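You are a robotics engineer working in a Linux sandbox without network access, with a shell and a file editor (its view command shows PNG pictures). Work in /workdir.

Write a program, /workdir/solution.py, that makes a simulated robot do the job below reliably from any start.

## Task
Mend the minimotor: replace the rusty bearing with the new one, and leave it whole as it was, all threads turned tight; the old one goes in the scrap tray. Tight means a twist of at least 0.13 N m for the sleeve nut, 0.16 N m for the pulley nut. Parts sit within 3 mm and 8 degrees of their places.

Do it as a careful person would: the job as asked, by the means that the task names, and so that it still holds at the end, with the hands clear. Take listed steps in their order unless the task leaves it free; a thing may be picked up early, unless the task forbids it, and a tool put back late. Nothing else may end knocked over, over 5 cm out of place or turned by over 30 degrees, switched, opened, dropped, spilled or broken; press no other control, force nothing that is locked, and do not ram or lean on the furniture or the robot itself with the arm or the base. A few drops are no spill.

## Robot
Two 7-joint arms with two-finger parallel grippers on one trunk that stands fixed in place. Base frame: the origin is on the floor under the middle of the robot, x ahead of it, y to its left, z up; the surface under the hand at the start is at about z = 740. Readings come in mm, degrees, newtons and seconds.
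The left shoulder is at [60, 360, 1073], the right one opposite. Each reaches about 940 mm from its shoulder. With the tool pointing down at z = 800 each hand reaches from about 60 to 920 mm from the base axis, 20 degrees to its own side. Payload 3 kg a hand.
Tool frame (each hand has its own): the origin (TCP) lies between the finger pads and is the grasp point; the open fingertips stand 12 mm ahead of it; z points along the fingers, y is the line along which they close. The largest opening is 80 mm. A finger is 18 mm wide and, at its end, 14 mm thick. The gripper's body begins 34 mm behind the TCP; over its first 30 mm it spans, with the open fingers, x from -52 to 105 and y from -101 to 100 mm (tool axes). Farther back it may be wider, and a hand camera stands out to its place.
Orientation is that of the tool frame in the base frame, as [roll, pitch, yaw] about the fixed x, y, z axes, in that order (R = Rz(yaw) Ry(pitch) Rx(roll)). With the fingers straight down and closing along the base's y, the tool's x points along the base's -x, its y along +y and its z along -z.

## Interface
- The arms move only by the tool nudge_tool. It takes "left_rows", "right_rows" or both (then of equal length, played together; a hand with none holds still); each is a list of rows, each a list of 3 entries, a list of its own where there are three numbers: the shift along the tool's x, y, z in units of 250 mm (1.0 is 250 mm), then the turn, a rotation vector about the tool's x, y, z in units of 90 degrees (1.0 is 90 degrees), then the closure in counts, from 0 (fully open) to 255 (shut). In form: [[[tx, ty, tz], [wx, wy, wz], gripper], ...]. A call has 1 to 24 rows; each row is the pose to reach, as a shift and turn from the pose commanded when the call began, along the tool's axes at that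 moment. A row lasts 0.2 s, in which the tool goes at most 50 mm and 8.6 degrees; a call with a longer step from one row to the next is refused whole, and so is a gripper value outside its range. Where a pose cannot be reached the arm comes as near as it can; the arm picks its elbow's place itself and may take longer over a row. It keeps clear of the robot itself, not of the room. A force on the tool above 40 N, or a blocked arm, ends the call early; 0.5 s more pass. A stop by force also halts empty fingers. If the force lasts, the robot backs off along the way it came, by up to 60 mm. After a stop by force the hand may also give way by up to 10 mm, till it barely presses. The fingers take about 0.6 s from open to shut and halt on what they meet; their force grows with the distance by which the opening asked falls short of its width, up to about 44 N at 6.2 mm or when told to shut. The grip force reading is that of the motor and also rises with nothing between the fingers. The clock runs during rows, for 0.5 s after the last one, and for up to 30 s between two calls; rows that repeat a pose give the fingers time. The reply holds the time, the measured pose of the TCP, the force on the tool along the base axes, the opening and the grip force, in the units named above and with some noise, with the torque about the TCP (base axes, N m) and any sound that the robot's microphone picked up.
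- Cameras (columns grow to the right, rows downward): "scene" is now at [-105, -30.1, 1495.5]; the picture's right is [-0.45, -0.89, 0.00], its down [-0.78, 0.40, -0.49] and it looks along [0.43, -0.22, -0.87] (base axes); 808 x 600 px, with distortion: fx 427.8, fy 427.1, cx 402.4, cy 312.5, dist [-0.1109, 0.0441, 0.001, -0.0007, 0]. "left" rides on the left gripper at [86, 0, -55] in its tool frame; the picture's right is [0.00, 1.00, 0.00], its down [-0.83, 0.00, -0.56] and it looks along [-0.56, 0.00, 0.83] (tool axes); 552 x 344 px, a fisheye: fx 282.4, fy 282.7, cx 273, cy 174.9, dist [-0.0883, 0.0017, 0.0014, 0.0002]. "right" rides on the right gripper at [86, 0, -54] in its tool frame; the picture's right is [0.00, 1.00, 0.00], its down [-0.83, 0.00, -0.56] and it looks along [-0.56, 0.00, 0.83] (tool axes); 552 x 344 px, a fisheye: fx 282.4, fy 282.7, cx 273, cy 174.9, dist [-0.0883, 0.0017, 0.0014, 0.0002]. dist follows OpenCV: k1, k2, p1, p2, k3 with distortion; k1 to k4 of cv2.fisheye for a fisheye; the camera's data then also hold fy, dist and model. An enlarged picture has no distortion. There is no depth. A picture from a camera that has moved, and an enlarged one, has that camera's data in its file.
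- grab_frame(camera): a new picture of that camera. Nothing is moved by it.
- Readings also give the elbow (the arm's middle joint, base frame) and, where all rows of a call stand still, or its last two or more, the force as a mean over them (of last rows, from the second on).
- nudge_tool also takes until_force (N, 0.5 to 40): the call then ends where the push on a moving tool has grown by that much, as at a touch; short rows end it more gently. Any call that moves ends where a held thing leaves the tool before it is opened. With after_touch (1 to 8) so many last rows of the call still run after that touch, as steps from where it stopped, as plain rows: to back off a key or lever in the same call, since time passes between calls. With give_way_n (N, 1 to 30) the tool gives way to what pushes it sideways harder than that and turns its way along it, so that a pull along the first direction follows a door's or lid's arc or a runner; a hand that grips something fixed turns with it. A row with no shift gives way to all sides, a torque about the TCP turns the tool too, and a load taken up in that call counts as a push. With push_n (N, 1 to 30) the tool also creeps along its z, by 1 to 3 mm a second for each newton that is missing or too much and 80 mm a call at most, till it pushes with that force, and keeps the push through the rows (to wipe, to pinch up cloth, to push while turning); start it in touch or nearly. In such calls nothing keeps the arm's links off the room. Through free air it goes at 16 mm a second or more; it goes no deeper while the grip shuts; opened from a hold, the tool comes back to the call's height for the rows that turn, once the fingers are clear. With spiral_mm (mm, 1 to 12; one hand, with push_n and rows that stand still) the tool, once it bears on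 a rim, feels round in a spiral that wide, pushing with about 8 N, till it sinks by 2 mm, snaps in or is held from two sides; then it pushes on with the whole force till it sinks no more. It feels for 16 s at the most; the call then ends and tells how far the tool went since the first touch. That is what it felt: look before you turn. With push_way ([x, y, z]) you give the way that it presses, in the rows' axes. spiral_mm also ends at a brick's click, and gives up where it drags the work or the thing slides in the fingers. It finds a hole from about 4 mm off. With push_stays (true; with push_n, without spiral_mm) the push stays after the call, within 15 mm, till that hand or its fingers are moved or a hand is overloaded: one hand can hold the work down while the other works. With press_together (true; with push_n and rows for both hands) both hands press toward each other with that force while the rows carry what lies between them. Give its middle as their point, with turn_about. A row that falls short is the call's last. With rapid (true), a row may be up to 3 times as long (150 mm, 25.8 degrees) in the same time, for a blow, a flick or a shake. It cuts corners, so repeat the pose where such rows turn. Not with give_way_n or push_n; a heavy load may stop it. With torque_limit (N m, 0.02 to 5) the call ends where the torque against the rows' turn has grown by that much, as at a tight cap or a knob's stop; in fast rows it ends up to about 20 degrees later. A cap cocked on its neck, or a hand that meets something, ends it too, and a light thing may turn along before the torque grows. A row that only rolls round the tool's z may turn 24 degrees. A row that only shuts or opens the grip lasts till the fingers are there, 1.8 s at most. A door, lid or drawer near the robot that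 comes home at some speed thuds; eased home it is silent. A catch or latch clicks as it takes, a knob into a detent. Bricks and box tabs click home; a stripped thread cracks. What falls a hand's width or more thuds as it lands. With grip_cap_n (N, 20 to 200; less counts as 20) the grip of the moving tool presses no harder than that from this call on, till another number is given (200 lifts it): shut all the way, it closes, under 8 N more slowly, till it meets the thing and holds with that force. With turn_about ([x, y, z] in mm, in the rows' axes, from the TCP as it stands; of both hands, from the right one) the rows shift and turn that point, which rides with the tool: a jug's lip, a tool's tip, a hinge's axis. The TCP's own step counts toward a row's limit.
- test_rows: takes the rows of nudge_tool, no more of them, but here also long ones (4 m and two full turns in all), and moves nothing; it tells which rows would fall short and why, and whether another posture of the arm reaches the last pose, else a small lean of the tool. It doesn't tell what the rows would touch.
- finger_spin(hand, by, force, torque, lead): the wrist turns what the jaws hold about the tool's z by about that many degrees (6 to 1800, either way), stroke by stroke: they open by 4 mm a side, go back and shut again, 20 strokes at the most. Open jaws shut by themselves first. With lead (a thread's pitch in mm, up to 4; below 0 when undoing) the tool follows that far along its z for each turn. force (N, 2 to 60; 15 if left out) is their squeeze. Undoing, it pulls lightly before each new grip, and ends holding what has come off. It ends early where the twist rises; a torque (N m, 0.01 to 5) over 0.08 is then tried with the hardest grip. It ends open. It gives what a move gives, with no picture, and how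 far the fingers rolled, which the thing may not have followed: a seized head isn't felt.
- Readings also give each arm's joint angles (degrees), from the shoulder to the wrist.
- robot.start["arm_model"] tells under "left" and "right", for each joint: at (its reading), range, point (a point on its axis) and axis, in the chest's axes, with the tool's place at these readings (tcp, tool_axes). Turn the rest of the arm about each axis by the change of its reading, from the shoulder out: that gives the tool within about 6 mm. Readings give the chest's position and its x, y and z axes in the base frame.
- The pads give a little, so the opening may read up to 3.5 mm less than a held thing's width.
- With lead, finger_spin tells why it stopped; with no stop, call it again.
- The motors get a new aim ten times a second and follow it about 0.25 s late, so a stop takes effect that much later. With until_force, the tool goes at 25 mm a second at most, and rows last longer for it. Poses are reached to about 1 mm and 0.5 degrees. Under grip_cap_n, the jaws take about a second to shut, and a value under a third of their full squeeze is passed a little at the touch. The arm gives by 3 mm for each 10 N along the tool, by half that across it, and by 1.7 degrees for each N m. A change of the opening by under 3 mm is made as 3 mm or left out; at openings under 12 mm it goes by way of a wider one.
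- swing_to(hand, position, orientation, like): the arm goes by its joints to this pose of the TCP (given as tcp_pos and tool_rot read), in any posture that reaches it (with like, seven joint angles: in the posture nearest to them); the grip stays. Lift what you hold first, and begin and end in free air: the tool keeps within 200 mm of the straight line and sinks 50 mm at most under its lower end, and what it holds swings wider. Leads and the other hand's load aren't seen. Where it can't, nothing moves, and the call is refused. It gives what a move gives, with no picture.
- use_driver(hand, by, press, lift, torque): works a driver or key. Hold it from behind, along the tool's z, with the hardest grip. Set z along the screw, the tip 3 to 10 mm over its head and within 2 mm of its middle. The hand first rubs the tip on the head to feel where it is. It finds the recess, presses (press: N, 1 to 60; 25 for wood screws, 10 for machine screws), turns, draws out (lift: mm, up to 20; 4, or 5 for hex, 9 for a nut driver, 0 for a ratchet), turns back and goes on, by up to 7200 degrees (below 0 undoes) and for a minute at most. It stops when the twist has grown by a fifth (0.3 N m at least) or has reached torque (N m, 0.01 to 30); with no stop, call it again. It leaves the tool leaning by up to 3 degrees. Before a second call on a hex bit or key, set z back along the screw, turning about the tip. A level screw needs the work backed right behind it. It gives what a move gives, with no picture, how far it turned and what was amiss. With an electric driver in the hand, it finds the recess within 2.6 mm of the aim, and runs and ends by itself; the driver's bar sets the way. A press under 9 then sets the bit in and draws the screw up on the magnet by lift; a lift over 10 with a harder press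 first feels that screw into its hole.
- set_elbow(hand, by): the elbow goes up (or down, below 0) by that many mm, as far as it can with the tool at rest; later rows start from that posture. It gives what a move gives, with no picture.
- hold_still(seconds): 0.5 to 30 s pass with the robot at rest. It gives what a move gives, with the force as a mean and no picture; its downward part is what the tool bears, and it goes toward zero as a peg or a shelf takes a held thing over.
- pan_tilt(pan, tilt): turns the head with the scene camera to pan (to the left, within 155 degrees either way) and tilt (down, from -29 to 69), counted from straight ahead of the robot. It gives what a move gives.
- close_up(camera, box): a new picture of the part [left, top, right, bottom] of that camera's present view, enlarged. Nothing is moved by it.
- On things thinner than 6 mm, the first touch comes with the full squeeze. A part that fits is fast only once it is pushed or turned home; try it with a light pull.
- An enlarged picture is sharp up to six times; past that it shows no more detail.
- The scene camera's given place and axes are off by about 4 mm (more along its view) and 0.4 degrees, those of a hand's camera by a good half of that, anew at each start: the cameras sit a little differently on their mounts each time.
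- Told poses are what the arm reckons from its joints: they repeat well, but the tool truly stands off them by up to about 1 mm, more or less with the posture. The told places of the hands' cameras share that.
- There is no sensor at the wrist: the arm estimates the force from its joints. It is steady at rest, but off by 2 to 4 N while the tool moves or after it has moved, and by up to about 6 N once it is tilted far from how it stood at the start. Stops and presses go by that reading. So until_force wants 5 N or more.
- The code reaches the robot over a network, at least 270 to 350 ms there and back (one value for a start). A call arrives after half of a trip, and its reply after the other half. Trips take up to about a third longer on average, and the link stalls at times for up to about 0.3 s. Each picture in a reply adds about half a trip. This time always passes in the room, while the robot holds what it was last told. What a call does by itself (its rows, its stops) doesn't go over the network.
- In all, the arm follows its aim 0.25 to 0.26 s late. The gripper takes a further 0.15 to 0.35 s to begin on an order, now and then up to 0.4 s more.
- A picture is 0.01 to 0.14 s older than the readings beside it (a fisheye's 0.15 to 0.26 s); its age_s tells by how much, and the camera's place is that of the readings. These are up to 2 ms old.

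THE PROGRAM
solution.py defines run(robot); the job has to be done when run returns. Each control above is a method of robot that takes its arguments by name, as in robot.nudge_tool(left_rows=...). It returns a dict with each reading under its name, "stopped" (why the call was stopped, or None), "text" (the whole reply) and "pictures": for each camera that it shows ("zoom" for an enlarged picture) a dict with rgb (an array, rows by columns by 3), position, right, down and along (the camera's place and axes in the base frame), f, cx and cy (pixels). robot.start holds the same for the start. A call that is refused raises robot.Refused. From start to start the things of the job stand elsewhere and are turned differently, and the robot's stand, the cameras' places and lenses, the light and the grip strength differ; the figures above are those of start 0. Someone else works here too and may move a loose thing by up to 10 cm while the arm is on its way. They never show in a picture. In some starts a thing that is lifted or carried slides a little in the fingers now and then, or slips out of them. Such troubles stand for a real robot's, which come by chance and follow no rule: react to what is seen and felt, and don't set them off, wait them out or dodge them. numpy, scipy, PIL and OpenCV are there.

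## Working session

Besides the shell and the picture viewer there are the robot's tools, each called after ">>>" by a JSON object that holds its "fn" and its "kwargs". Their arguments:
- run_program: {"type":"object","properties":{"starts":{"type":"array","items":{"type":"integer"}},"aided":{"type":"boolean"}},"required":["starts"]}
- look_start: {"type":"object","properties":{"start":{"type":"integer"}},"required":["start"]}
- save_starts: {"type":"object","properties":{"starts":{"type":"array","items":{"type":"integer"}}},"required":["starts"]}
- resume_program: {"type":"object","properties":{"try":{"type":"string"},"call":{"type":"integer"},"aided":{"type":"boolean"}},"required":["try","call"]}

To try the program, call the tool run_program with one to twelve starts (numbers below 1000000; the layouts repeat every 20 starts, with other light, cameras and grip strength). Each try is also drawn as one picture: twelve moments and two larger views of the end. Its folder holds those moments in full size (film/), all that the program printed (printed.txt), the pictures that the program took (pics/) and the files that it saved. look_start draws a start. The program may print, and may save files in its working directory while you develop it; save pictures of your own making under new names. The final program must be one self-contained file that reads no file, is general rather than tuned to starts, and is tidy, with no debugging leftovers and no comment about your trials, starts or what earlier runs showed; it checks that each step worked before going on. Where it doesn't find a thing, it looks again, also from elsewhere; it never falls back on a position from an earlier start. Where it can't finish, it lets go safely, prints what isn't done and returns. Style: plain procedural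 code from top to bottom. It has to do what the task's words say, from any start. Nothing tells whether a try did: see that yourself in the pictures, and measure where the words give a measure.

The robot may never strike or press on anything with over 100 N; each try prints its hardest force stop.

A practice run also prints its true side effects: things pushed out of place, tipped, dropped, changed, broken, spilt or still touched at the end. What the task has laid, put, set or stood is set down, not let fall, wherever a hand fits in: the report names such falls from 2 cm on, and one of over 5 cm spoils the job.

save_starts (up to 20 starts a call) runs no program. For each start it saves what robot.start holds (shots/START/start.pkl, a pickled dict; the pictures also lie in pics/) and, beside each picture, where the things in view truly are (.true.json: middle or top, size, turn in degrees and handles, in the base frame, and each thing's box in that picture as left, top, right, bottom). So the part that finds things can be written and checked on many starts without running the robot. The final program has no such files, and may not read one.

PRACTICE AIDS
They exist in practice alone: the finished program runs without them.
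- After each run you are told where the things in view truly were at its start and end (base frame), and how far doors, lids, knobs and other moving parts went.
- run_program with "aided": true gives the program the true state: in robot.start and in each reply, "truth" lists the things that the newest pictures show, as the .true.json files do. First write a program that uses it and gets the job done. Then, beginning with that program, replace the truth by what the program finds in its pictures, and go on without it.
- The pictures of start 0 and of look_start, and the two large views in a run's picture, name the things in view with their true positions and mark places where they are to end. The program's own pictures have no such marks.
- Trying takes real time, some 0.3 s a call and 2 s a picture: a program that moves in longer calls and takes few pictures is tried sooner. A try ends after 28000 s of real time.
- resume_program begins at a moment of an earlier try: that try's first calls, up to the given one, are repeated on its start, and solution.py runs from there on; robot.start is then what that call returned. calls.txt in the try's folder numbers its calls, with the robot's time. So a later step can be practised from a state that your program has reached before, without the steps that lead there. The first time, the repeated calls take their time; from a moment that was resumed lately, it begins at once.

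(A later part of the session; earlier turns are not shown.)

```bash
cd /workdir; sed -n 1,420p dev/main.py
```

```text
"""Mend the minimotor: strip it, swap the rusty bearing for the new one and build it up again.

The left hand takes the motor apart and parks the parts on the board; the right hand changes the
bearing. Lengths are in mm, angles in degrees. A hand's pose is [x, y, z, yaw, lean]; a thing's
pose is [x, y, z] of the middle of its foot, its turn, and its tilts about the base's x and y.
"""
import cv2
import numpy as np
from scipy.optimize import least_squares
from scipy.spatial.transform import Rotation

# ---------------------------------------------------------------- the kit's dimensions

BOARD_THICKNESS = 17
BOARD_TOP = 740.0 + BOARD_THICKNESS
BOARD_SIZE = (270, 660)
BOARD_TO_MOTOR = 10               # the motor's axis lies so far beyond the board's middle
TRAY_SIZE = (100, 120)
TRAY_RIM, TRAY_FLOOR = 22, 4      # heights from here on count from the board's top
SHAFT_TOP, STUD_TOP, STUD_RADIUS = 179, 128, 45
TRAVEL = BOARD_TOP + 230          # at this height the fingers clear the motor
LEAN = 42                         # keeps the palm off the shaft when gripping low on it

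# Profiles as (radius, height), round the section from the bore's foot.
NUT = [(4.3, 0), (7, 0), (7, 3.5), (13.8, 3.5), (13.8, 14.5), (4.6, 14.5), (4.3, 14.2)]
PULLEY = [(6.6, 0), (28.1, 0), (28.1, 1.4), (20, 7), (28.1, 12.6), (28.1, 14.1), (14, 14.1), (14, 23.1),
          (13.5, 23.8), (6.6, 23.8)]
COLLAR = [(6.6, 0), (12.1, 0), (12.1, 11.6), (11.8, 12), (7.5, 12), (6.6, 11.1)]
SLEEVE = [(2.8, 0), (5.9, 0), (5.9, 19.9), (9.8, 19.9), (9.8, 32), (3.15, 32), (2.8, 31.6)]
SHIELD = [(9.2, 27), (21, 27), (21, 0), (25, 0), (25, 6), (55.4, 6), (55.4, 12.2), (54.6, 14), (25.1, 14),
          (25.1, 30.4), (24.1, 32), (9.2, 32)]
BEARING = [(8.75, 1), (9.7, 0), (20, 0), (20, 12), (16.6, 12), (12.2, 12), (9.7, 12), (8.7, 11.4)]
VENTS = [(39.05 * np.cos(a), 39.05 * np.sin(a), 4.3)
         for a in np.radians([-54, -27, 0, 27, 54, 126, 153, 180, 207, 234])]
STUD_HOLES = [(0, STUD_RADIUS, 3.3), (0, -STUD_RADIUS, 3.3)]


def make_parts():
    """The parts in the order in which they come off.

    home: the foot's place on the motor; mouth: the foot's height where it first meets a close fit;
    park: its place on the board, on a peg (radius, height) if there is one; hold: the TCP's
    height over the foot; width: what the jaws read; yaw, lean: how the hand stands to it.
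    """
    sleeve = dict(shape=SLEEVE, mouth=STUD_TOP, peg=(2.2, 12), hold=35.5, width=18.7, opening=29,
                  yaw=-30, pitch=0.8, thread=5, turn=2200, stroke=120, tight=0.13)
    bearing = dict(shape=BEARING, home=(0, 0, 108), mouth=130, hold=17, width=39, opening=52,
                   yaw=-60, lean=LEAN, hand="right")
    parts = {
        "pulley nut": dict(shape=NUT, home=(0, 0, 167), mouth=SHAFT_TOP, park=(-98, 240), peg=(3.6, 9),
                           hold=14, width=26.7, opening=37, yaw=30, pitch=1.25, thread=8, turn=2160, stroke=240, tight=0.16),
        "pulley": dict(shape=PULLEY, home=(0, 0, 142), mouth=167, park=(-20, 280), hold=28, width=27.5,
                       opening=38, yaw=0, marked=True),
        "collar": dict(shape=COLLAR, home=(0, 0, 130), mouth=167, park=(60, 280), peg=(5.6, 9),
                       hold=17.5, width=23, opening=34, yaw=-90),
        "left sleeve nut": dict(sleeve, home=(0, STUD_RADIUS, 112), park=(-92, 182)),
        "right sleeve nut": dict(sleeve, home=(0, -STUD_RADIUS, 112), park=(-92, 130)),
        "end shield": dict(shape=SHIELD, holes=VENTS + STUD_HOLES, home=(0, 0, 98), mouth=152,
                           park=(30, 165), hold=31.5, width=49.6, opening=62, yaw=60, lean=LEAN),
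        "rusty bearing": dict(bearing),
        "new bearing": dict(bearing, blue=True),
    }
    return {name: {"name": name, "hand": "left", "lean": 0, "at": None, **part} for name, part in parts.items()}


class Trouble(Exception):
    """A step didn't work."""


class Dropped(Trouble):
    """What was held has left the fingers."""


# ---------------------------------------------------------------- geometry

def about(axis, angle):
    return Rotation.from_rotvec(np.multiply(axis, angle), degrees=True).as_matrix()


def turned(angle):
    return about([0, 0, 1], angle)


def tool_axes(pose):
    """Fingers down; at yaw 0 the camera is on the robot's side, and a lean brings it on top."""
    return turned(pose[3]) @ about([0, 1, 0], pose[4]) @ np.diag([-1.0, 1.0, -1.0])


def thing_axes(pose):
    return about([pose[4], pose[5], 0], 1) @ turned(pose[3])


def thing_pose(foot, axes):
    x, y, z = axes[:, 2]
    tilt = np.array([-y, x, 0]) * np.degrees(np.arctan2(np.hypot(x, y), z)) / (np.hypot(x, y) + 1e-12)
    level = about(tilt, -1) @ axes
    return np.r_[foot, np.degrees(np.arctan2(level[1, 0], level[0, 0])), tilt[:2]]


def upright(x, y, z, turn=0.0):
    return np.array([x, y, z, turn, 0, 0], float)


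def wrapped(angle, period=360):
    return (angle + period / 2) % period - period / 2


def shifted(pose, by):
    return np.r_[pose[:3] + by, pose[3:]]


def raised(pose, by):
    return shifted(pose, [0, 0, by])


def at_height(pose, z):
    return raised(pose, z - pose[2])


def apart(pose, other):
    return np.linalg.norm(pose[:2] - other[:2])


def spot(frame, x, y, z=0.0):
    """The pose of a place given in the axes of the motor, the board or the tray."""
    return shifted(frame, turned(frame[3]) @ [x, y, z])


def seen_from(frame, points):
    return (points - frame[:3]) @ turned(frame[3])


def grid(reach, step, first=(1, 0, 0), second=(0, 1, 0)):
    line = np.arange(-reach, reach + step / 2, step)
    return line[:, None, None] * np.array(first) + line[None, :, None] * np.array(second)


# ---------------------------------------------------------------- moving a hand

def make_hand(robot, name, side):
    hand = dict(name=name, side=side, opening=80, holds=None, lens=np.zeros(6),
                shoulder=np.array(robot.start["arm_model"][name]["point"][0]))
    take_readings(hand, robot.start)
    hand["aim"] = hand["tcp"], hand["axes"]
    camera = as_picture(robot.start["pictures"][name])
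    hand["mount"] = dict(camera, position=(camera["position"] - hand["tcp"]) @ hand["axes"],
                         axes=hand["axes"].T @ camera["axes"])
    return hand


def take_readings(hand, reply):
    name = hand["name"]
    hand.update(tcp=np.array(reply[name + "_tcp_pos"], float), width=reply[name + "_width"],
                axes=Rotation.from_euler("xyz", reply[name + "_tool_rot"], degrees=True).as_matrix(),
                squeeze=reply[name + "_grip_force"], wrist=reply[name + "_joint angles"][6])


def azimuth(hand, place):
    x, y = place[:2] - hand["shoulder"][:2]
    return np.degrees(np.arctan2(y, x))


def pose_of(hand):
    """The commanded pose; the wrist's angle tells which way round the yaw is wound."""
    tcp, axes = hand["aim"]
    wound = azimuth(hand, tcp) + hand["side"] * hand["wrist"]
    yaw = wound + wrapped(np.degrees(np.arctan2(-axes[0, 1], axes[1, 1])) - wound)
    return np.r_[tcp, yaw, np.degrees(np.arctan2(axes[2, 0], -axes[2, 2]))]


def in_units(hand, rows):
    """Rows of (shift, turn, opening) in mm and degrees as the robot takes them."""
    return {hand["name"] + "_rows": [
        [[float(s) / 250 for s in shift], [float(t) / 90 for t in turn], int(round(255 * (1 - opening / 80)))]
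        for shift, turn, opening in rows]}


def play(robot, hand, rows, **options):
    """Run rows and keep track of the commanded pose, from which the next rows will count."""
    reply = robot.nudge_tool(**in_units(hand, rows), **options)
    take_readings(hand, reply)
    shift, turn, hand["opening"] = rows[-1]
    tcp, axes = hand["aim"]
    tcp, axes = tcp + axes @ shift, axes @ about(turn, 1)
    off = np.r_[hand["tcp"] - tcp, Rotation.from_matrix(hand["axes"] @ axes.T).as_rotvec(degrees=True)]
    if "spiral_mm" not in options:
        off = np.where(np.abs(off) > 1, off, 0.5 * off)
    hand["aim"] = tcp + off[:3], about(off[3:], 1) @ axes
    if hand["holds"] and not grips(hand, hand["holds"]):
        part, hand["holds"] = hand["holds"], None
        raise Dropped(f"the {part['name']} slipped out")
    return reply


def grips(hand, part):
    return hand["squeeze"] > 10 and abs(hand["width"] - part["width"]) < 2.5


def still(hand, count):
    return [(np.zeros(3), np.zeros(3), hand["opening"])] * count


def line_to(start, goal, step, turn_step=8):
    count = max(np.linalg.norm(goal[:3] - start[:3]) / step, np.linalg.norm(goal[3:] - start[3:]) / turn_step)
    return list(np.linspace(start, goal, int(count) + 2)[1:])


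def rows_for(hand, poses):
    tcp, axes = hand["aim"]
    return [((pose[:3] - tcp) @ axes, Rotation.from_matrix(axes.T @ tool_axes(pose)).as_rotvec(degrees=True),
             hand["opening"]) for pose in poses]


def slide(robot, hand, goal, step, **options):
    """Go straight towards a pose; tells whether that ended early, as at a touch."""
    while True:
        poses = line_to(pose_of(hand), goal, step)
        if play(robot, hand, rows_for(hand, (poses + [goal])[:20]), **options)["stopped"]:
            return True
        if len(poses) <= 20:
            return False


def move(robot, hand, goal, step=35):
    """Go straight to a pose through free air."""
    for _ in range(3):
        if slide(robot, hand, goal, step):
            raise Trouble(f"the {hand['name']} hand was stopped on its way")
        if np.linalg.norm(hand["tcp"] - goal[:3]) < 3:
            return
    raise Trouble(f"the {hand['name']} hand doesn't reach {np.round(goal[:3])}")


def route(hand, goal):
    """Up, across and down; what is held goes no higher than it must to clear the shaft."""
    start, level = pose_of(hand), TRAVEL
    if apart(goal, start) < 10 and np.abs(goal[3:] - start[3:]).max() < 10:
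        return [goal]
    if hand["holds"]:
        level = BOARD_TOP + SHAFT_TOP + 8 + max(16, start[2] - held_pose(hand)[2])
    rise = [at_height(start, level)] if start[2] < level - 2 else []
    return rise + ([at_height(goal, level), goal] if goal[2] < level else [goal])


def travel(robot, hand, goal):
    for pose in route(hand, goal):
        move(robot, hand, pose, 20 if hand["holds"] else 35)


def reaches(robot, hand, goal):
    poses = [pose_of(hand)]
    for corner in route(hand, goal):
        poses += line_to(poses[-1], corner, 1000, 45)
    return "fall short" not in robot.test_rows(**in_units(hand, rows_for(hand, poses[1:])))["text"]


def set_jaws(robot, hand, opening):
    if opening:
        hand["holds"] = None
    if opening != hand["opening"]:
        play(robot, hand, [(np.zeros(3), np.zeros(3), opening)])


def stand_by(robot, job, hand):
    """Wait above the board's end, out of the other hand's way and away from the wall."""
    travel(robot, hand, np.array([430, job["board"][1] + 330 * hand["side"], TRAVEL + 130, 0, 0]))


def note_grip(hand, pose):
    hand["grip"] = (pose[:3] - hand["tcp"]) @ hand["axes"], hand["axes"].T @ thing_axes(pose)


def held_pose(hand):
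    foot, axes = hand["grip"]
    return thing_pose(hand["tcp"] + hand["axes"] @ foot, hand["axes"] @ axes)


def pose_for(hand, place, yaw=None, tip=0):
    """The hand's pose that brings the held part to a place, upright or tipped; with a yaw, its turn is free."""
    foot, axes = hand["grip"]
    pose = np.array([0, 0, 0, 0, np.degrees(np.arctan2(axes[0, 2], -axes[2, 2])) + tip])
    if yaw is None:
        yaw = pose_of(hand)[3]
        yaw += wrapped(place[3] - thing_pose(foot, tool_axes(pose) @ axes)[3] - yaw)
    pose[3] = yaw
    return shifted(pose, place[:3] - tool_axes(pose) @ foot)


# ---------------------------------------------------------------- keeping the hand clear

def hand_points(pose, opening):
    """Points that fill the fingers, palm, cable box, camera and wrist."""
    inner = opening / 2
    boxes = [(-20, 20, -101, 101, -60, -34), (-32, 32, -101, 101, -100, -60), (-52, -30, -25, 25, -84, -44),
             (66, 105, -20, 20, -75, -34), (-55, 55, -55, 55, -260, -100)]
    for s in (1, -1):
        boxes += [(-9, 9, s * inner, s * (inner + 15), -8, 12), (-9, 9, s * inner, s * (inner + 26), -34, -8)]
    points = [np.mgrid[a:b:9j, c:d:15j, e:f:9j].reshape(3, -1).T for a, b, c, d, e, f in boxes]
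    return np.concatenate(points) @ tool_axes(pose).T + pose[:3]


def obstacles(job, skipped):
    """What stands on the board, as (pose, half length, half width, corner radius, height)."""
    board, tray = job["board"], job["tray"]
    things = [(board, 0, 0, 57, 106), (board, 0, 0, 9, SHAFT_TOP), (board, 0, STUD_RADIUS, 3, STUD_TOP),
              (board, 58, 58, 0, 30), (spot(board, 60, 0), 22, 26, 0, 100)]
    x, y = np.divide(TRAY_SIZE, 2) - 1.5
    for s in (1, -1):
        things += [(spot(tray, s * x, 0), 0, y, 1.5, TRAY_RIM), (spot(tray, 0, s * y), x, 0, 1.5, TRAY_RIM)]
    for part in job["parts"].values():
        if "peg" in part:
            things.append((spot(board, *part["park"]), 0, 0, *part["peg"]))
        if part is not skipped and part["at"] is not None:
            things += [(part["at"], 0, 0, r, part["at"][2] + z - BOARD_TOP) for r, z in part["shape"] if r > 9]
    return things


def ground(job, points):
    """The height of the table, the board or the tray's floor under these points."""
    on_board = (np.abs(seen_from(job["board"], points)[..., :2] + [BOARD_TO_MOTOR, 0]) < np.divide(BOARD_SIZE, 2)).all(-1)
    in_tray = (np.abs(seen_from(job["tray"], points)[..., :2]) < np.divide(TRAY_SIZE, 2)).all(-1)
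    return BOARD_TOP + np.where(in_tray, TRAY_FLOOR, np.where(on_board, 0, -BOARD_THICKNESS))


def clearance(job, part, pose):
    """The open hand's least distance from the things on the board and from the leaflet behind it."""
    points = hand_points(pose, part["opening"])
    height = points[:, 2] - BOARD_TOP
    body = np.linalg.norm(points - pose[:3], axis=1) > 60
    gaps = [np.maximum(155 + height / 2 - seen_from(job["board"], points)[:, 0], height - 255).min(),
            (points[:, 2] - ground(job, points))[body].min()]
    for place, length, width, radius, top in obstacles(job, part):
        aside = np.linalg.norm((np.abs(seen_from(place, points))[:, :2] - [length, width]).clip(0), axis=1)
        gaps.append(np.maximum(aside - radius, height - top).min())
    return min(gaps)


def clear_pose(robot, job, part, poses):
    """The first of these poses that has room and is in reach, or None."""
    hand, tight = job[part["hand"]], []
    for pose in poses:
        if abs((pose[3] - azimuth(hand, pose)) * hand["side"] + 45) < 150:
            gap = clearance(job, part, pose)
            if gap >= 6 and reaches(robot, hand, pose):
                return pose
            tight += [(gap, pose)] * bool(2 < gap < 6)
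    return next((pose for _, pose in sorted(tight, key=lambda t: -t[0]) if reaches(robot, hand, pose)), None)


def yaws_near(yaw):
    return yaw + np.array(sorted(range(-270, 271, 15), key=abs))


# ---------------------------------------------------------------- pictures

def as_picture(data, lens=np.zeros(6)):
    axes = np.stack([data["right"], data["down"], data["along"]], 1)
    return corrected(dict(data, position=np.array(data["position"]), axes=axes), lens)


def corrected(picture, lens):
    """The picture with its camera shifted and turned along its own axes."""
    return dict(picture, position=picture["position"] + picture["axes"] @ lens[:3],
                axes=picture["axes"] @ about(lens[3:], 1))


def project(picture, points):
    x, y, z = np.moveaxis((points - picture["position"]) @ picture["axes"], -1, 0)
    k = picture.get("dist")
    if picture.get("model") == "fisheye":
        radius = np.hypot(x, y) + 1e-9
        angle = np.arctan2(radius, z)
        scale = angle * np.polyval([k[3], k[2], k[1], k[0], 1], angle ** 2) / radius
    else:
        z = np.maximum(z, 1e-3)
        scale = 1 / z if k is None else np.polyval([k[4], k[1], k[0], 1], (x * x + y * y) / z ** 2) / z
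    return np.stack([picture["f"] * x * scale + picture["cx"],
                     picture.get("fy", picture["f"]) * y * scale + picture["cy"]], -1)


def sample(image, pixels):
    pixels = pixels.clip(-9, 9999).astype(np.float32)
    return cv2.remap(image, pixels[..., 0], pixels[..., 1], cv2.INTER_LINEAR)


def look(robot, hand, point, radius):
    """An enlarged picture of a ball round a point, from the hand's camera."""
    mount = hand["mount"]
    camera = corrected(dict(mount, position=hand["tcp"] + hand["axes"] @ mount["position"],
                            axes=hand["axes"] @ mount["axes"]), hand["lens"])
    size = np.array(mount["rgb"].shape[1::-1])
    half = int(np.clip(camera["f"] * radius / np.linalg.norm(point[:3] - camera["position"]), 50, size[1] / 2))
    u, v = (int(c) for c in np.clip(project(camera, point[:3]), half, size - half))
    reply = robot.close_up(camera=hand["name"], box=[u - half, v - half, u + half, v + half])
    return as_picture(reply["pictures"]["zoom"], hand["lens"])


def look_wide(robot, hand):
    return as_picture(robot.grab_frame(camera=hand["name"])["pictures"][hand["name"]], hand["lens"])


def paint(picture, low, high, least):
    """1 where the hue lies between low and high, -1 where it is another, 0 where all is grey."""
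    hue, saturation, value = cv2.split(cv2.cvtColor(cv2.blur(picture["rgb"], (3, 3)), cv2.COLOR_RGB2HSV))
    same = ((2.0 * hue - low) % 360 < high - low) & (saturation > least)
    return (np.where(same, 1, -1) * ((saturation > 30) & (value > 35))).astype(np.float32)


def find_oblong(picture, painted, size, middle, reach, turns):
    """The pose of a level oblong of one colour, and how well it fits (1 at best)."""
    step = max(size) / 80
    places = middle[:3] + grid(reach, step)
    plan = sample(painted, project(picture, places))
    cells, best = grid(0.75 * max(size), step), (None, 0)
    for turn in turns:
        out = (np.abs(cells @ turned(turn))[..., :2] - np.divide(size, 2)).max(-1) / step
        kernel = (np.clip(-out, -1, 1) * (np.abs(out) < 8)).astype(np.float32)
        score = cv2.filter2D(plan, -1, kernel / np.abs(kernel).sum(), borderType=cv2.BORDER_CONSTANT)
        if score.max() > best[1]:
            best = upright(*places.reshape(-1, 3)[score.argmax()], turn), score.max()
```

```bash
cd /workdir; sed -n 420,800p dev/main.py
```

```text
            best = upright(*places.reshape(-1, 3)[score.argmax()], turn), score.max()
    return best


# ---------------------------------------------------------------- fitting edge models to pictures

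def rim(radius, z, x=0.0, y=0.0):
    """A level circle as edges, each a point and a direction."""
    angle = np.linspace(0, 2 * np.pi, int(np.clip(5 * radius, 16, 64)), endpoint=False)
    c, s, zero = np.cos(angle), np.sin(angle), 0 * angle
    return np.stack([np.stack([x + radius * c, y + radius * s, zero + z], 1), np.stack([-s, c, zero], 1)], 1)


def vent_rims(z):
    return np.concatenate([rim(r, z, x, y) for x, y, r in VENTS])


def pin(radius, height):
    return dict(shape=[(0, 0), (radius, 0), (radius, height - 1), (radius - 1, height), (0, height)])


def placed(edges, pose):
    return edges @ thing_axes(pose).T + np.stack([pose[:3], np.zeros(3)])


def outline(picture, part, pose):
    """The edges of a turned part that the camera sees, in the part's own axes."""
    shape = np.array(part["shape"], float)
    eye = (picture["position"] - pose[:3]) @ thing_axes(pose)
    edges = [rim(r, z) for r, z in shape if r > 0] + [rim(r, 14, x, y) for x, y, r in part.get("holes", [])]
    distance, bearing = np.hypot(*eye[:2]), np.arctan2(eye[1], eye[0])
    for (r, low), (next_r, high) in zip(shape, shape[1:]):
        if r == next_r and high > low + 2 and distance > r:
            for a in bearing + np.arccos(r / distance) * np.array([-1, 1]):
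                edges.append([[[r * np.cos(a), r * np.sin(a), z], [0, 0, 1]] for z in np.arange(low + 0.5, high)])
    edges = np.concatenate(edges)
    solid = np.zeros((400, 640), np.uint8)
    cv2.fillPoly(solid, [np.round(10 * shape + [0, 10]).astype(np.int32)], 1)
    rays = eye - edges[:, 0]
    rays /= np.linalg.norm(rays, axis=1, keepdims=True)
    sight = edges[:, None, 0] + rays[:, None] * np.arange(0.3, 70, 0.5)[:, None]
    cells = 10 * np.stack([np.hypot(sight[..., 0], sight[..., 1]), sight[..., 2] + 1], -1)
    return edges[~sample(cv2.erode(solid, np.ones((3, 3))), cells).any(1)]


def contrast(picture, pixels, normals, blur):
    """The squared contrast across and along edges that would lie at these pixels."""
    layers = picture.setdefault("layers", {})
    if blur not in layers:
        image = cv2.GaussianBlur(np.log(picture["rgb"].astype(np.float32) + 25), (0, 0), blur) * blur / 8
        gx, gy = cv2.Sobel(image, cv2.CV_32F, 1, 0), cv2.Sobel(image, cv2.CV_32F, 0, 1)
        layers[blur] = np.dstack([(gx * gx).mean(2), (gx * gy).mean(2), (gy * gy).mean(2)])
    xx, xy, yy = np.moveaxis(sample(layers[blur], pixels), -1, 0)
    across = xx * normals[..., 0] ** 2 + 2 * xy * normals[..., 0] * normals[..., 1] + yy * normals[..., 1] ** 2
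    return across, xx + yy - across


def pixels_and_normals(picture, points, directions):
    pixels = project(picture, points)
    along = project(picture, points + 0.05 * directions) - pixels
    return pixels, along[..., ::-1] * [1, -1] / (np.linalg.norm(along, axis=-1, keepdims=True) + 1e-12)


def edge_scores(picture, edges, shifts, blur=2.0):
    """How well the edges lie on the picture's at each shift, from 0 to 1."""
    scores = []
    for chunk in np.array_split(shifts, len(shifts) // 2000 + 1):
        pixels, normals = pixels_and_normals(picture, edges[:, 0] + chunk[:, None], edges[:, 1])
        across, along = contrast(picture, pixels, normals, blur)
        strength = np.sqrt(across + along + 1e-12)
        scores.append(((across - 3 * along).clip(0) / strength / (strength + 0.04)).mean(1))
    return np.concatenate(scores)


def nearest_edges(picture, edges, reach):
    """For each edge, the picture's edge within so many pixels, its normal and a weight."""
    pixels, normals = pixels_and_normals(picture, edges[:, 0], edges[:, 1])
    steps = np.arange(-reach, reach + 0.01, 0.5)
    across, along = contrast(picture, pixels[:, None] + steps[:, None] * normals[:, None], normals[:, None], 1.2)
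    strength = np.sqrt((across - 3 * along).clip(0))
    peaks = (strength[:, 1:-1] >= strength[:, :-2]) & (strength[:, 1:-1] > strength[:, 2:])
    k = (peaks * strength[:, 1:-1] * np.exp(-(steps[1:-1] / reach) ** 2)).argmax(1)
    i = np.arange(len(k))
    before, top, after = strength[i, k], strength[i, k + 1], strength[i, k + 2]
    found = peaks[i, k] & (top > 0.008)
    offsets = steps[k + 1] + found * 0.25 * (before - after) / np.minimum(before - 2 * top + after, -1e-9)
    return pixels + offsets[:, None] * normals, normals, found * top / (top + 0.03)


def adjust(views, values, expected, spread):
    """Robust fit of the values for which views(values) gives (picture, edges) pairs.

    Returns the values and the share of the edges that were met.
    """
    firmness = np.array(spread, float) ** -2
    for reach in (6, 4, 3):
        pixels, normals, weights = map(np.concatenate, zip(*[nearest_edges(p, e, reach) for p, e in views(values)]))
        misses = [((np.concatenate([project(p, e[:, 0]) for p, e in views(values + probe)]) - pixels) * normals).sum(1)
                  for probe in 0.01 * np.eye(len(values) + 1, len(values), -1)]
        miss, slopes = misses[0], (np.array(misses[1:]) - misses[0]).T / 0.01
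        change = np.zeros(len(values))
        for scale in (reach / 2, reach / 4, 0.7, 0.5, 0.5):
            trust = weights / (1 + ((miss + slopes @ change) / scale) ** 2) / 4
            change = -np.linalg.solve(slopes.T @ (slopes * trust[:, None]) + np.diag(firmness),
                                      slopes.T @ (trust * miss) + firmness * (values - expected))
        values = values + change
    return values, np.mean((np.abs(miss + slopes @ change) < 0.8) & (weights > 0))


def best_places(picture, edges, guesses, shifts, count, gap, blur=2.0):
    """The shifted guesses at which the edges lie best on the picture's, so far apart at least."""
    shifts, few = shifts.reshape(-1, 3), edges[::len(edges) // 150 + 1]
    scores = np.array([edge_scores(picture, placed(few, guess), shifts, blur) for guess in guesses])
    places = []
    while len(places) < count and scores.max() > 0:
        i, k = np.unravel_index(scores.argmax(), scores.shape)
        places.append(shifted(guesses[i], shifts[k]))
        scores[:, np.linalg.norm(shifts - shifts[k], axis=1) < gap] = 0
    return places or guesses[:1]


def match(picture, edges, guesses, shifts, spread):
    """Search round guessed poses and refine the best; returns the pose and the share of edges met."""
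    return max((adjust(lambda pose: [(picture, placed(edges, pose))], place, place, spread)
                for place in best_places(picture, edges, guesses, shifts, 3, 1.2)), key=lambda fit: fit[1])


def spun(pose, turns):
    return [pose + [0, 0, 0, turn, 0, 0] for turn in turns]


def with_mark(picture, part, pose):
    """The pose turned as the pulley's white mark shows, if it does; at no turn the mark faces the robot."""
    if "marked" not in part:
        return pose
    angles = np.arange(-180, 180, 0.5)
    a, r = np.radians(angles), np.arange(17, 26)[:, None]
    ring = np.stack([-r * np.cos(a), -r * np.sin(a), 14 + 0 * r * a], -1)
    points = ring @ thing_axes(pose * [1, 1, 1, 0, 1, 1]).T + pose[:3]
    light = sample(picture["rgb"], project(picture, points)).mean(2).min(0)
    near = [np.roll(light, k) for k in range(-20, 21)]
    stands_out = np.mean(near[14:27], 0) - np.maximum(near[0], near[-1])
    if stands_out.max() < 25:
        return pose
    off = wrapped(angles - angles[stands_out.argmax()])
    turn = angles[stands_out.argmax()] + off[(np.abs(off) < 10) & (stands_out > stands_out.max() / 2)].mean()
    return np.r_[pose[:3], turn, pose[4:]]


# ---------------------------------------------------------------- finding things

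LEVEL = (5, 5, 0.3, 0.01, 0.01, 0.01)     # how far a pose may stray: a round thing at a known height
KEYED = (5, 5, 0.3, 5, 0.01, 0.01)        # the same with a turn that shows
FEW_EDGES = 0.28                          # with a smaller share of its edges met, a thing counts as not seen


def survey(robot):
    """The board and the tray, roughly, from the head's camera."""
    for pan, tilt in ((5, 50), (-20, 50), (30, 50), (5, 62), (5, 35)):
        robot.pan_tilt(pan=pan, tilt=tilt)
        picture = as_picture(robot.grab_frame(camera="scene")["pictures"]["scene"])
        board, fit = find_oblong(picture, paint(picture, 24, 64, 40), BOARD_SIZE,
                                 upright(500, 0, BOARD_TOP), 800, range(-44, 45, 2))
        if fit > 0.4:
            tray = find_tray(picture, board, 500)
            if tray is not None:
                return spot(board, BOARD_TO_MOTOR, 0), tray
    raise Trouble("the board with the motor and the tray isn't in sight")


def find_tray(picture, near, reach):
    tray, fit = find_oblong(picture, paint(picture, -16, 14, 110), TRAY_SIZE,
                            at_height(near, BOARD_TOP + 0.7 * TRAY_RIM), reach, range(-90, 90, 5))
    return at_height(tray, BOARD_TOP) if fit > 0.35 else None


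def calibrate(robot, hand, rough):
    """Look at the whole motor from all sides: that gives its pose and how the camera sits."""
    edges = np.concatenate([vent_rims(112), rim(13.8, 181.5), rim(9.8, 144, 0, STUD_RADIUS),
                            rim(9.8, 144, 0, -STUD_RADIUS)])
    pictures, seen = [], []
    for aside, height, wrist in ((0, 290, 20), (0, 230, 85), (0, 230, 20), (0, 230, -45), (0, 230, -110),
                                 (0, 230, -175), (70, 240, -100), (-70, 240, -60), (0, 290, -60)):
        yaw = azimuth(hand, rough) + hand["side"] * wrist
        travel(robot, hand, np.r_[rough[:3] + turned(yaw) @ [0, aside, height], yaw, 0])
        picture = look(robot, hand, raised(rough, 140), 80 if seen else 110)
        shifts = np.array([grid(8 if seen else 30, 0.7) + [0, 0, z] for z in (-3, 0, 3)])
        pose, met = match(picture, edges, spun(rough, (0,) if seen else (-3, 0, 3)), shifts, (5, 5, 5, 5, 0.01, 0.01))
        if met > FEW_EDGES:
            pictures.append(picture)
            seen.append(project(picture, placed(edges, pose)[::8, 0]))
            rough = at_height(pose, BOARD_TOP) if len(seen) == 1 else rough
    if len(seen) < 5:
        raise Trouble(f"the {hand['name']} camera doesn't make out the motor")

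    def views(values):
        return [(corrected(p, values[:6]), placed(edges, values[6:])) for p in pictures]

    def misses(values):
        off = [(project(p, e[::8, 0]) - pixels).ravel() / 3 for (p, e), pixels in zip(views(values), seen)]
        return np.concatenate(off + [(values - expected) / spread])

    expected, spread = np.r_[np.zeros(6), rough], np.array([3, 3, 3, 0.3, 0.3, 0.3, 50, 50, 0.3, 10, 0.01, 0.01])
    values, met = adjust(views, least_squares(misses, expected).x, expected, spread)
    if met < FEW_EDGES:
        raise Trouble(f"the {hand['name']} camera's views of the motor don't agree")
    hand["lens"], hand["motor"] = values[:6], values[6:]


def on_motor(job, part):
    return apart(part["at"], job["board"]) < 50


def look_at(robot, hand, part, pose, margin=10):
    radius, height = np.max(part["shape"], 0)
    return look(robot, hand, pose[:3] + thing_axes(pose)[:, 2] * height / 2, np.hypot(radius, height / 2) + margin)


def is_blue(picture, pose):
    ring = placed(rim(14.4, 12), pose)[None, :, 0]
    return np.mean(sample(paint(picture, 195, 255, 80), project(picture, ring)) > 0.5) > 0.4


def sight(robot, hand, part, guess, rises=(0,)):
    """The pose of a part that stands near a guessed pose, or so much higher; None if it isn't there."""
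    picture = look_at(robot, hand, part, guess, 10 + max(rises))
    shifts = np.array([grid(6 if len(rises) == 1 else 2, 0.4) + [0, 0, rise] for rise in rises])
    pose, met = match(picture, outline(picture, dict(part, holes=[]), guess), [guess], shifts, LEVEL)
    if "holes" in part:
        pose, met = match(picture, outline(picture, part, pose), spun(pose, range(-90, 90, 2)), grid(1, 0.5), KEYED)
    if met < FEW_EDGES or (part["shape"] is BEARING and is_blue(picture, pose) != ("blue" in part)):
        return None
    return with_mark(picture, part, pose)


def measure_grip(robot, hand, part):
    """See how the held part sits in the fingers: as it was taken, or slid or tipped since."""
    spread = (5, 5, 5, 3 if "holes" in part else 0.01, 2, 2)
    for _ in range(3):
        guess = held_pose(hand)
        picture = look_at(robot, hand, part, guess, 14)
        edges = outline(picture, part, guess)
        pose, met = match(picture, edges, [guess], grid(2, 0.2, *picture["axes"].T[:2]), spread)
        if met < 0.5:
            x, y, z = hand["axes"].T
            tipped = [thing_pose(hand["tcp"] + about(y, a) @ (guess[:3] - hand["tcp"]), about(y, a) @ thing_axes(guess))
                      for a in range(-20, 21, 5)]
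            shifts = np.array([grid(9, 0.6, x, z) + aside * y for aside in (-1, -0.5, 0, 0.5, 1)])
            slid, slid_met = match(picture, edges, tipped, shifts, spread)
            if slid_met > met + 0.05:
                pose, met = slid, slid_met
        if met > FEW_EDGES:
            note_grip(hand, with_mark(picture, part, pose))
            return
        play(robot, hand, still(hand, 2))
    raise Trouble(f"the {part['name']} isn't to be made out in the fingers")


def search(robot, job, part):
    """Look down from several places for a part that isn't where it was thought to be."""
    hand, board = job[part["hand"]], job["board"]
    places = [spot(board, 0, y * hand["side"]) for y in (170, 260, 80, -80)]
    if part["at"] is not None:
        places.insert(0, part["at"])
        found = sight(robot, hand, part, part["at"], np.arange(-10, 30, 0.5))
        if found is not None:
            return found
    for place in places:
        travel(robot, hand, np.r_[place[0] + 20, place[1], TRAVEL, 0, 34])
        picture = look_wide(robot, hand)
        guess = at_height(upright(*place[:4]), BOARD_TOP)
        shifts = grid(200, 1.5)
        shifts[..., 2] = ground(job, guess[:3] + shifts) - BOARD_TOP
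        edges = outline(picture, dict(part, holes=[]), guess)
        for candidate in best_places(picture, edges, [guess], shifts, 4, 15, 1.2):
            found = sight(robot, hand, part, candidate)
            if found is not None:
                return found
    raise Trouble(f"the {part['name']} isn't to be found")


def sight_motor(robot, hand, shield_on):
    """Measure the motor's pose anew, for it has a little play between its blocks."""
    if shield_on:
        edges = vent_rims(112)
    else:
        studs = [rim(r, z, 0, s * STUD_RADIUS) for s in (1, -1) for r, z in ((1.5, STUD_TOP), (2.5, STUD_TOP - 1))]
        edges = np.concatenate(studs + [rim(r, 120) for r in (12.2, 16.6, 20)])
    picture = look(robot, hand, raised(hand["motor"], 115), 65)
    pose, met = match(picture, edges, spun(hand["motor"], range(-6, 7)), grid(3, 0.3), (5, 5, 0.05, 5, 0.01, 0.01))
    if met > FEW_EDGES:
        hand["motor"] = pose
    return met > FEW_EDGES


def sight_pin(robot, hand, size, guess, reach):
    picture = look(robot, hand, raised(guess, size[1] / 2), 20)
    pose, met = match(picture, outline(picture, pin(*size), guess), [guess], grid(reach, 0.3), LEVEL)
    return at_height(pose, guess[2]) if met > FEW_EDGES else guess


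# ---------------------------------------------------------------- taking and putting

def grip_poses(job, part, at, leans):
    """The hand's poses for gripping a part that stands there, the best first."""
    keyed = "holes" in part or "marked" in part
    yaw = part["yaw"] + (at if keyed else job[part["hand"]]["motor"])[3]
    return [np.r_[raised(at, part["hold"])[:3], y, lean] for lean in leans for y in yaws_near(yaw)]


def grip_pose(robot, job, part):
    """The usual grip if there is room for it, else a leaning one."""
    if on_motor(job, part):
        return grip_poses(job, part, part["at"], [part["lean"]])[0]
    for leans in ([part["lean"]], [0, -18, 25, LEAN]):
        pose = clear_pose(robot, job, part, grip_poses(job, part, part["at"], leans))
        if pose is not None:
            return pose
    raise Trouble(f"there is no room for the hand at the {part['name']}")


def go_over(robot, job, part):
    """Bring the open hand over a part, looking for it as need be; returns the pose for gripping it."""
    hand = job[part["hand"]]
    set_jaws(robot, hand, part["opening"])
    for _ in range(4):
        if part["at"] is None:
            part["at"] = search(robot, job, part)
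        pose = grip_pose(robot, job, part)
        travel(robot, hand, raised(pose, 35))
        found = sight(robot, hand, part, part["at"])
        if found is not None:
            pose[:2], part["at"] = found[:2], at_height(found, part["at"][2])
            return pose
        part["at"] = search(robot, job, part)
    raise Trouble(f"the {part['name']} isn't where it is seen from afar")


def lower_onto(robot, hand, pose):
    """Bring the open fingers down round a part; tells whether they got there."""
    move(robot, hand, raised(pose, 20), 10)
    slide(robot, hand, pose, 4, until_force=8)
    return hand["tcp"][2] < pose[2] + 1.5


def shut_on(robot, hand, part):
    set_jaws(robot, hand, 0)
    if not grips(hand, part):
        raise Dropped(f"the fingers missed the {part['name']}")
    hand["holds"] = part
    note_grip(hand, np.r_[hand["tcp"][:2], part["at"][2:]])


def take(robot, job, part):
    """Grip a part, unscrewing it if it is on its thread, and lift it clear."""
    hand = job[part["hand"]]
    pose = go_over(robot, job, part)
    if not lower_onto(robot, hand, pose):
        raise Dropped(f"the fingers met something at the {part['name']}")
    if "pitch" in part and on_motor(job, part):
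        unscrew(robot, job, part)
    else:
        shut_on(robot, hand, part)
        if slide(robot, hand, raised(pose_of(hand), 6), 2, until_force=30):
            raise Trouble(f"the {part['name']} is stuck")
    clear = BOARD_TOP + part["mouth"] if on_motor(job, part) else part["at"][2] + 12
    if slide(robot, hand, raised(pose_of(hand), max(2, clear + 2 - held_pose(hand)[2])), 5, until_force=15):
        raise Trouble(f"the {part['name']} jams on its way up")


def seat(robot, hand, place, mouth, yaw):
    """Lower the held part onto its peg, stud or shaft, feeling round where it catches; tells if it is down."""
    move(robot, hand, pose_for(hand, at_height(place, mouth + 4), yaw), 10)
    slide(robot, hand, pose_for(hand, raised(place, -4), yaw), 2, until_force=6)
    for _ in range(2):
        if held_pose(hand)[2] > place[2] + 2.2:
            play(robot, hand, still(hand, 3), push_n=8, spiral_mm=3, push_way=(-hand["axes"][2]).tolist())
    return held_pose(hand)[2] <= place[2] + 2.2


def put(robot, job, part, place, mouth, refine, yaw=None):
```

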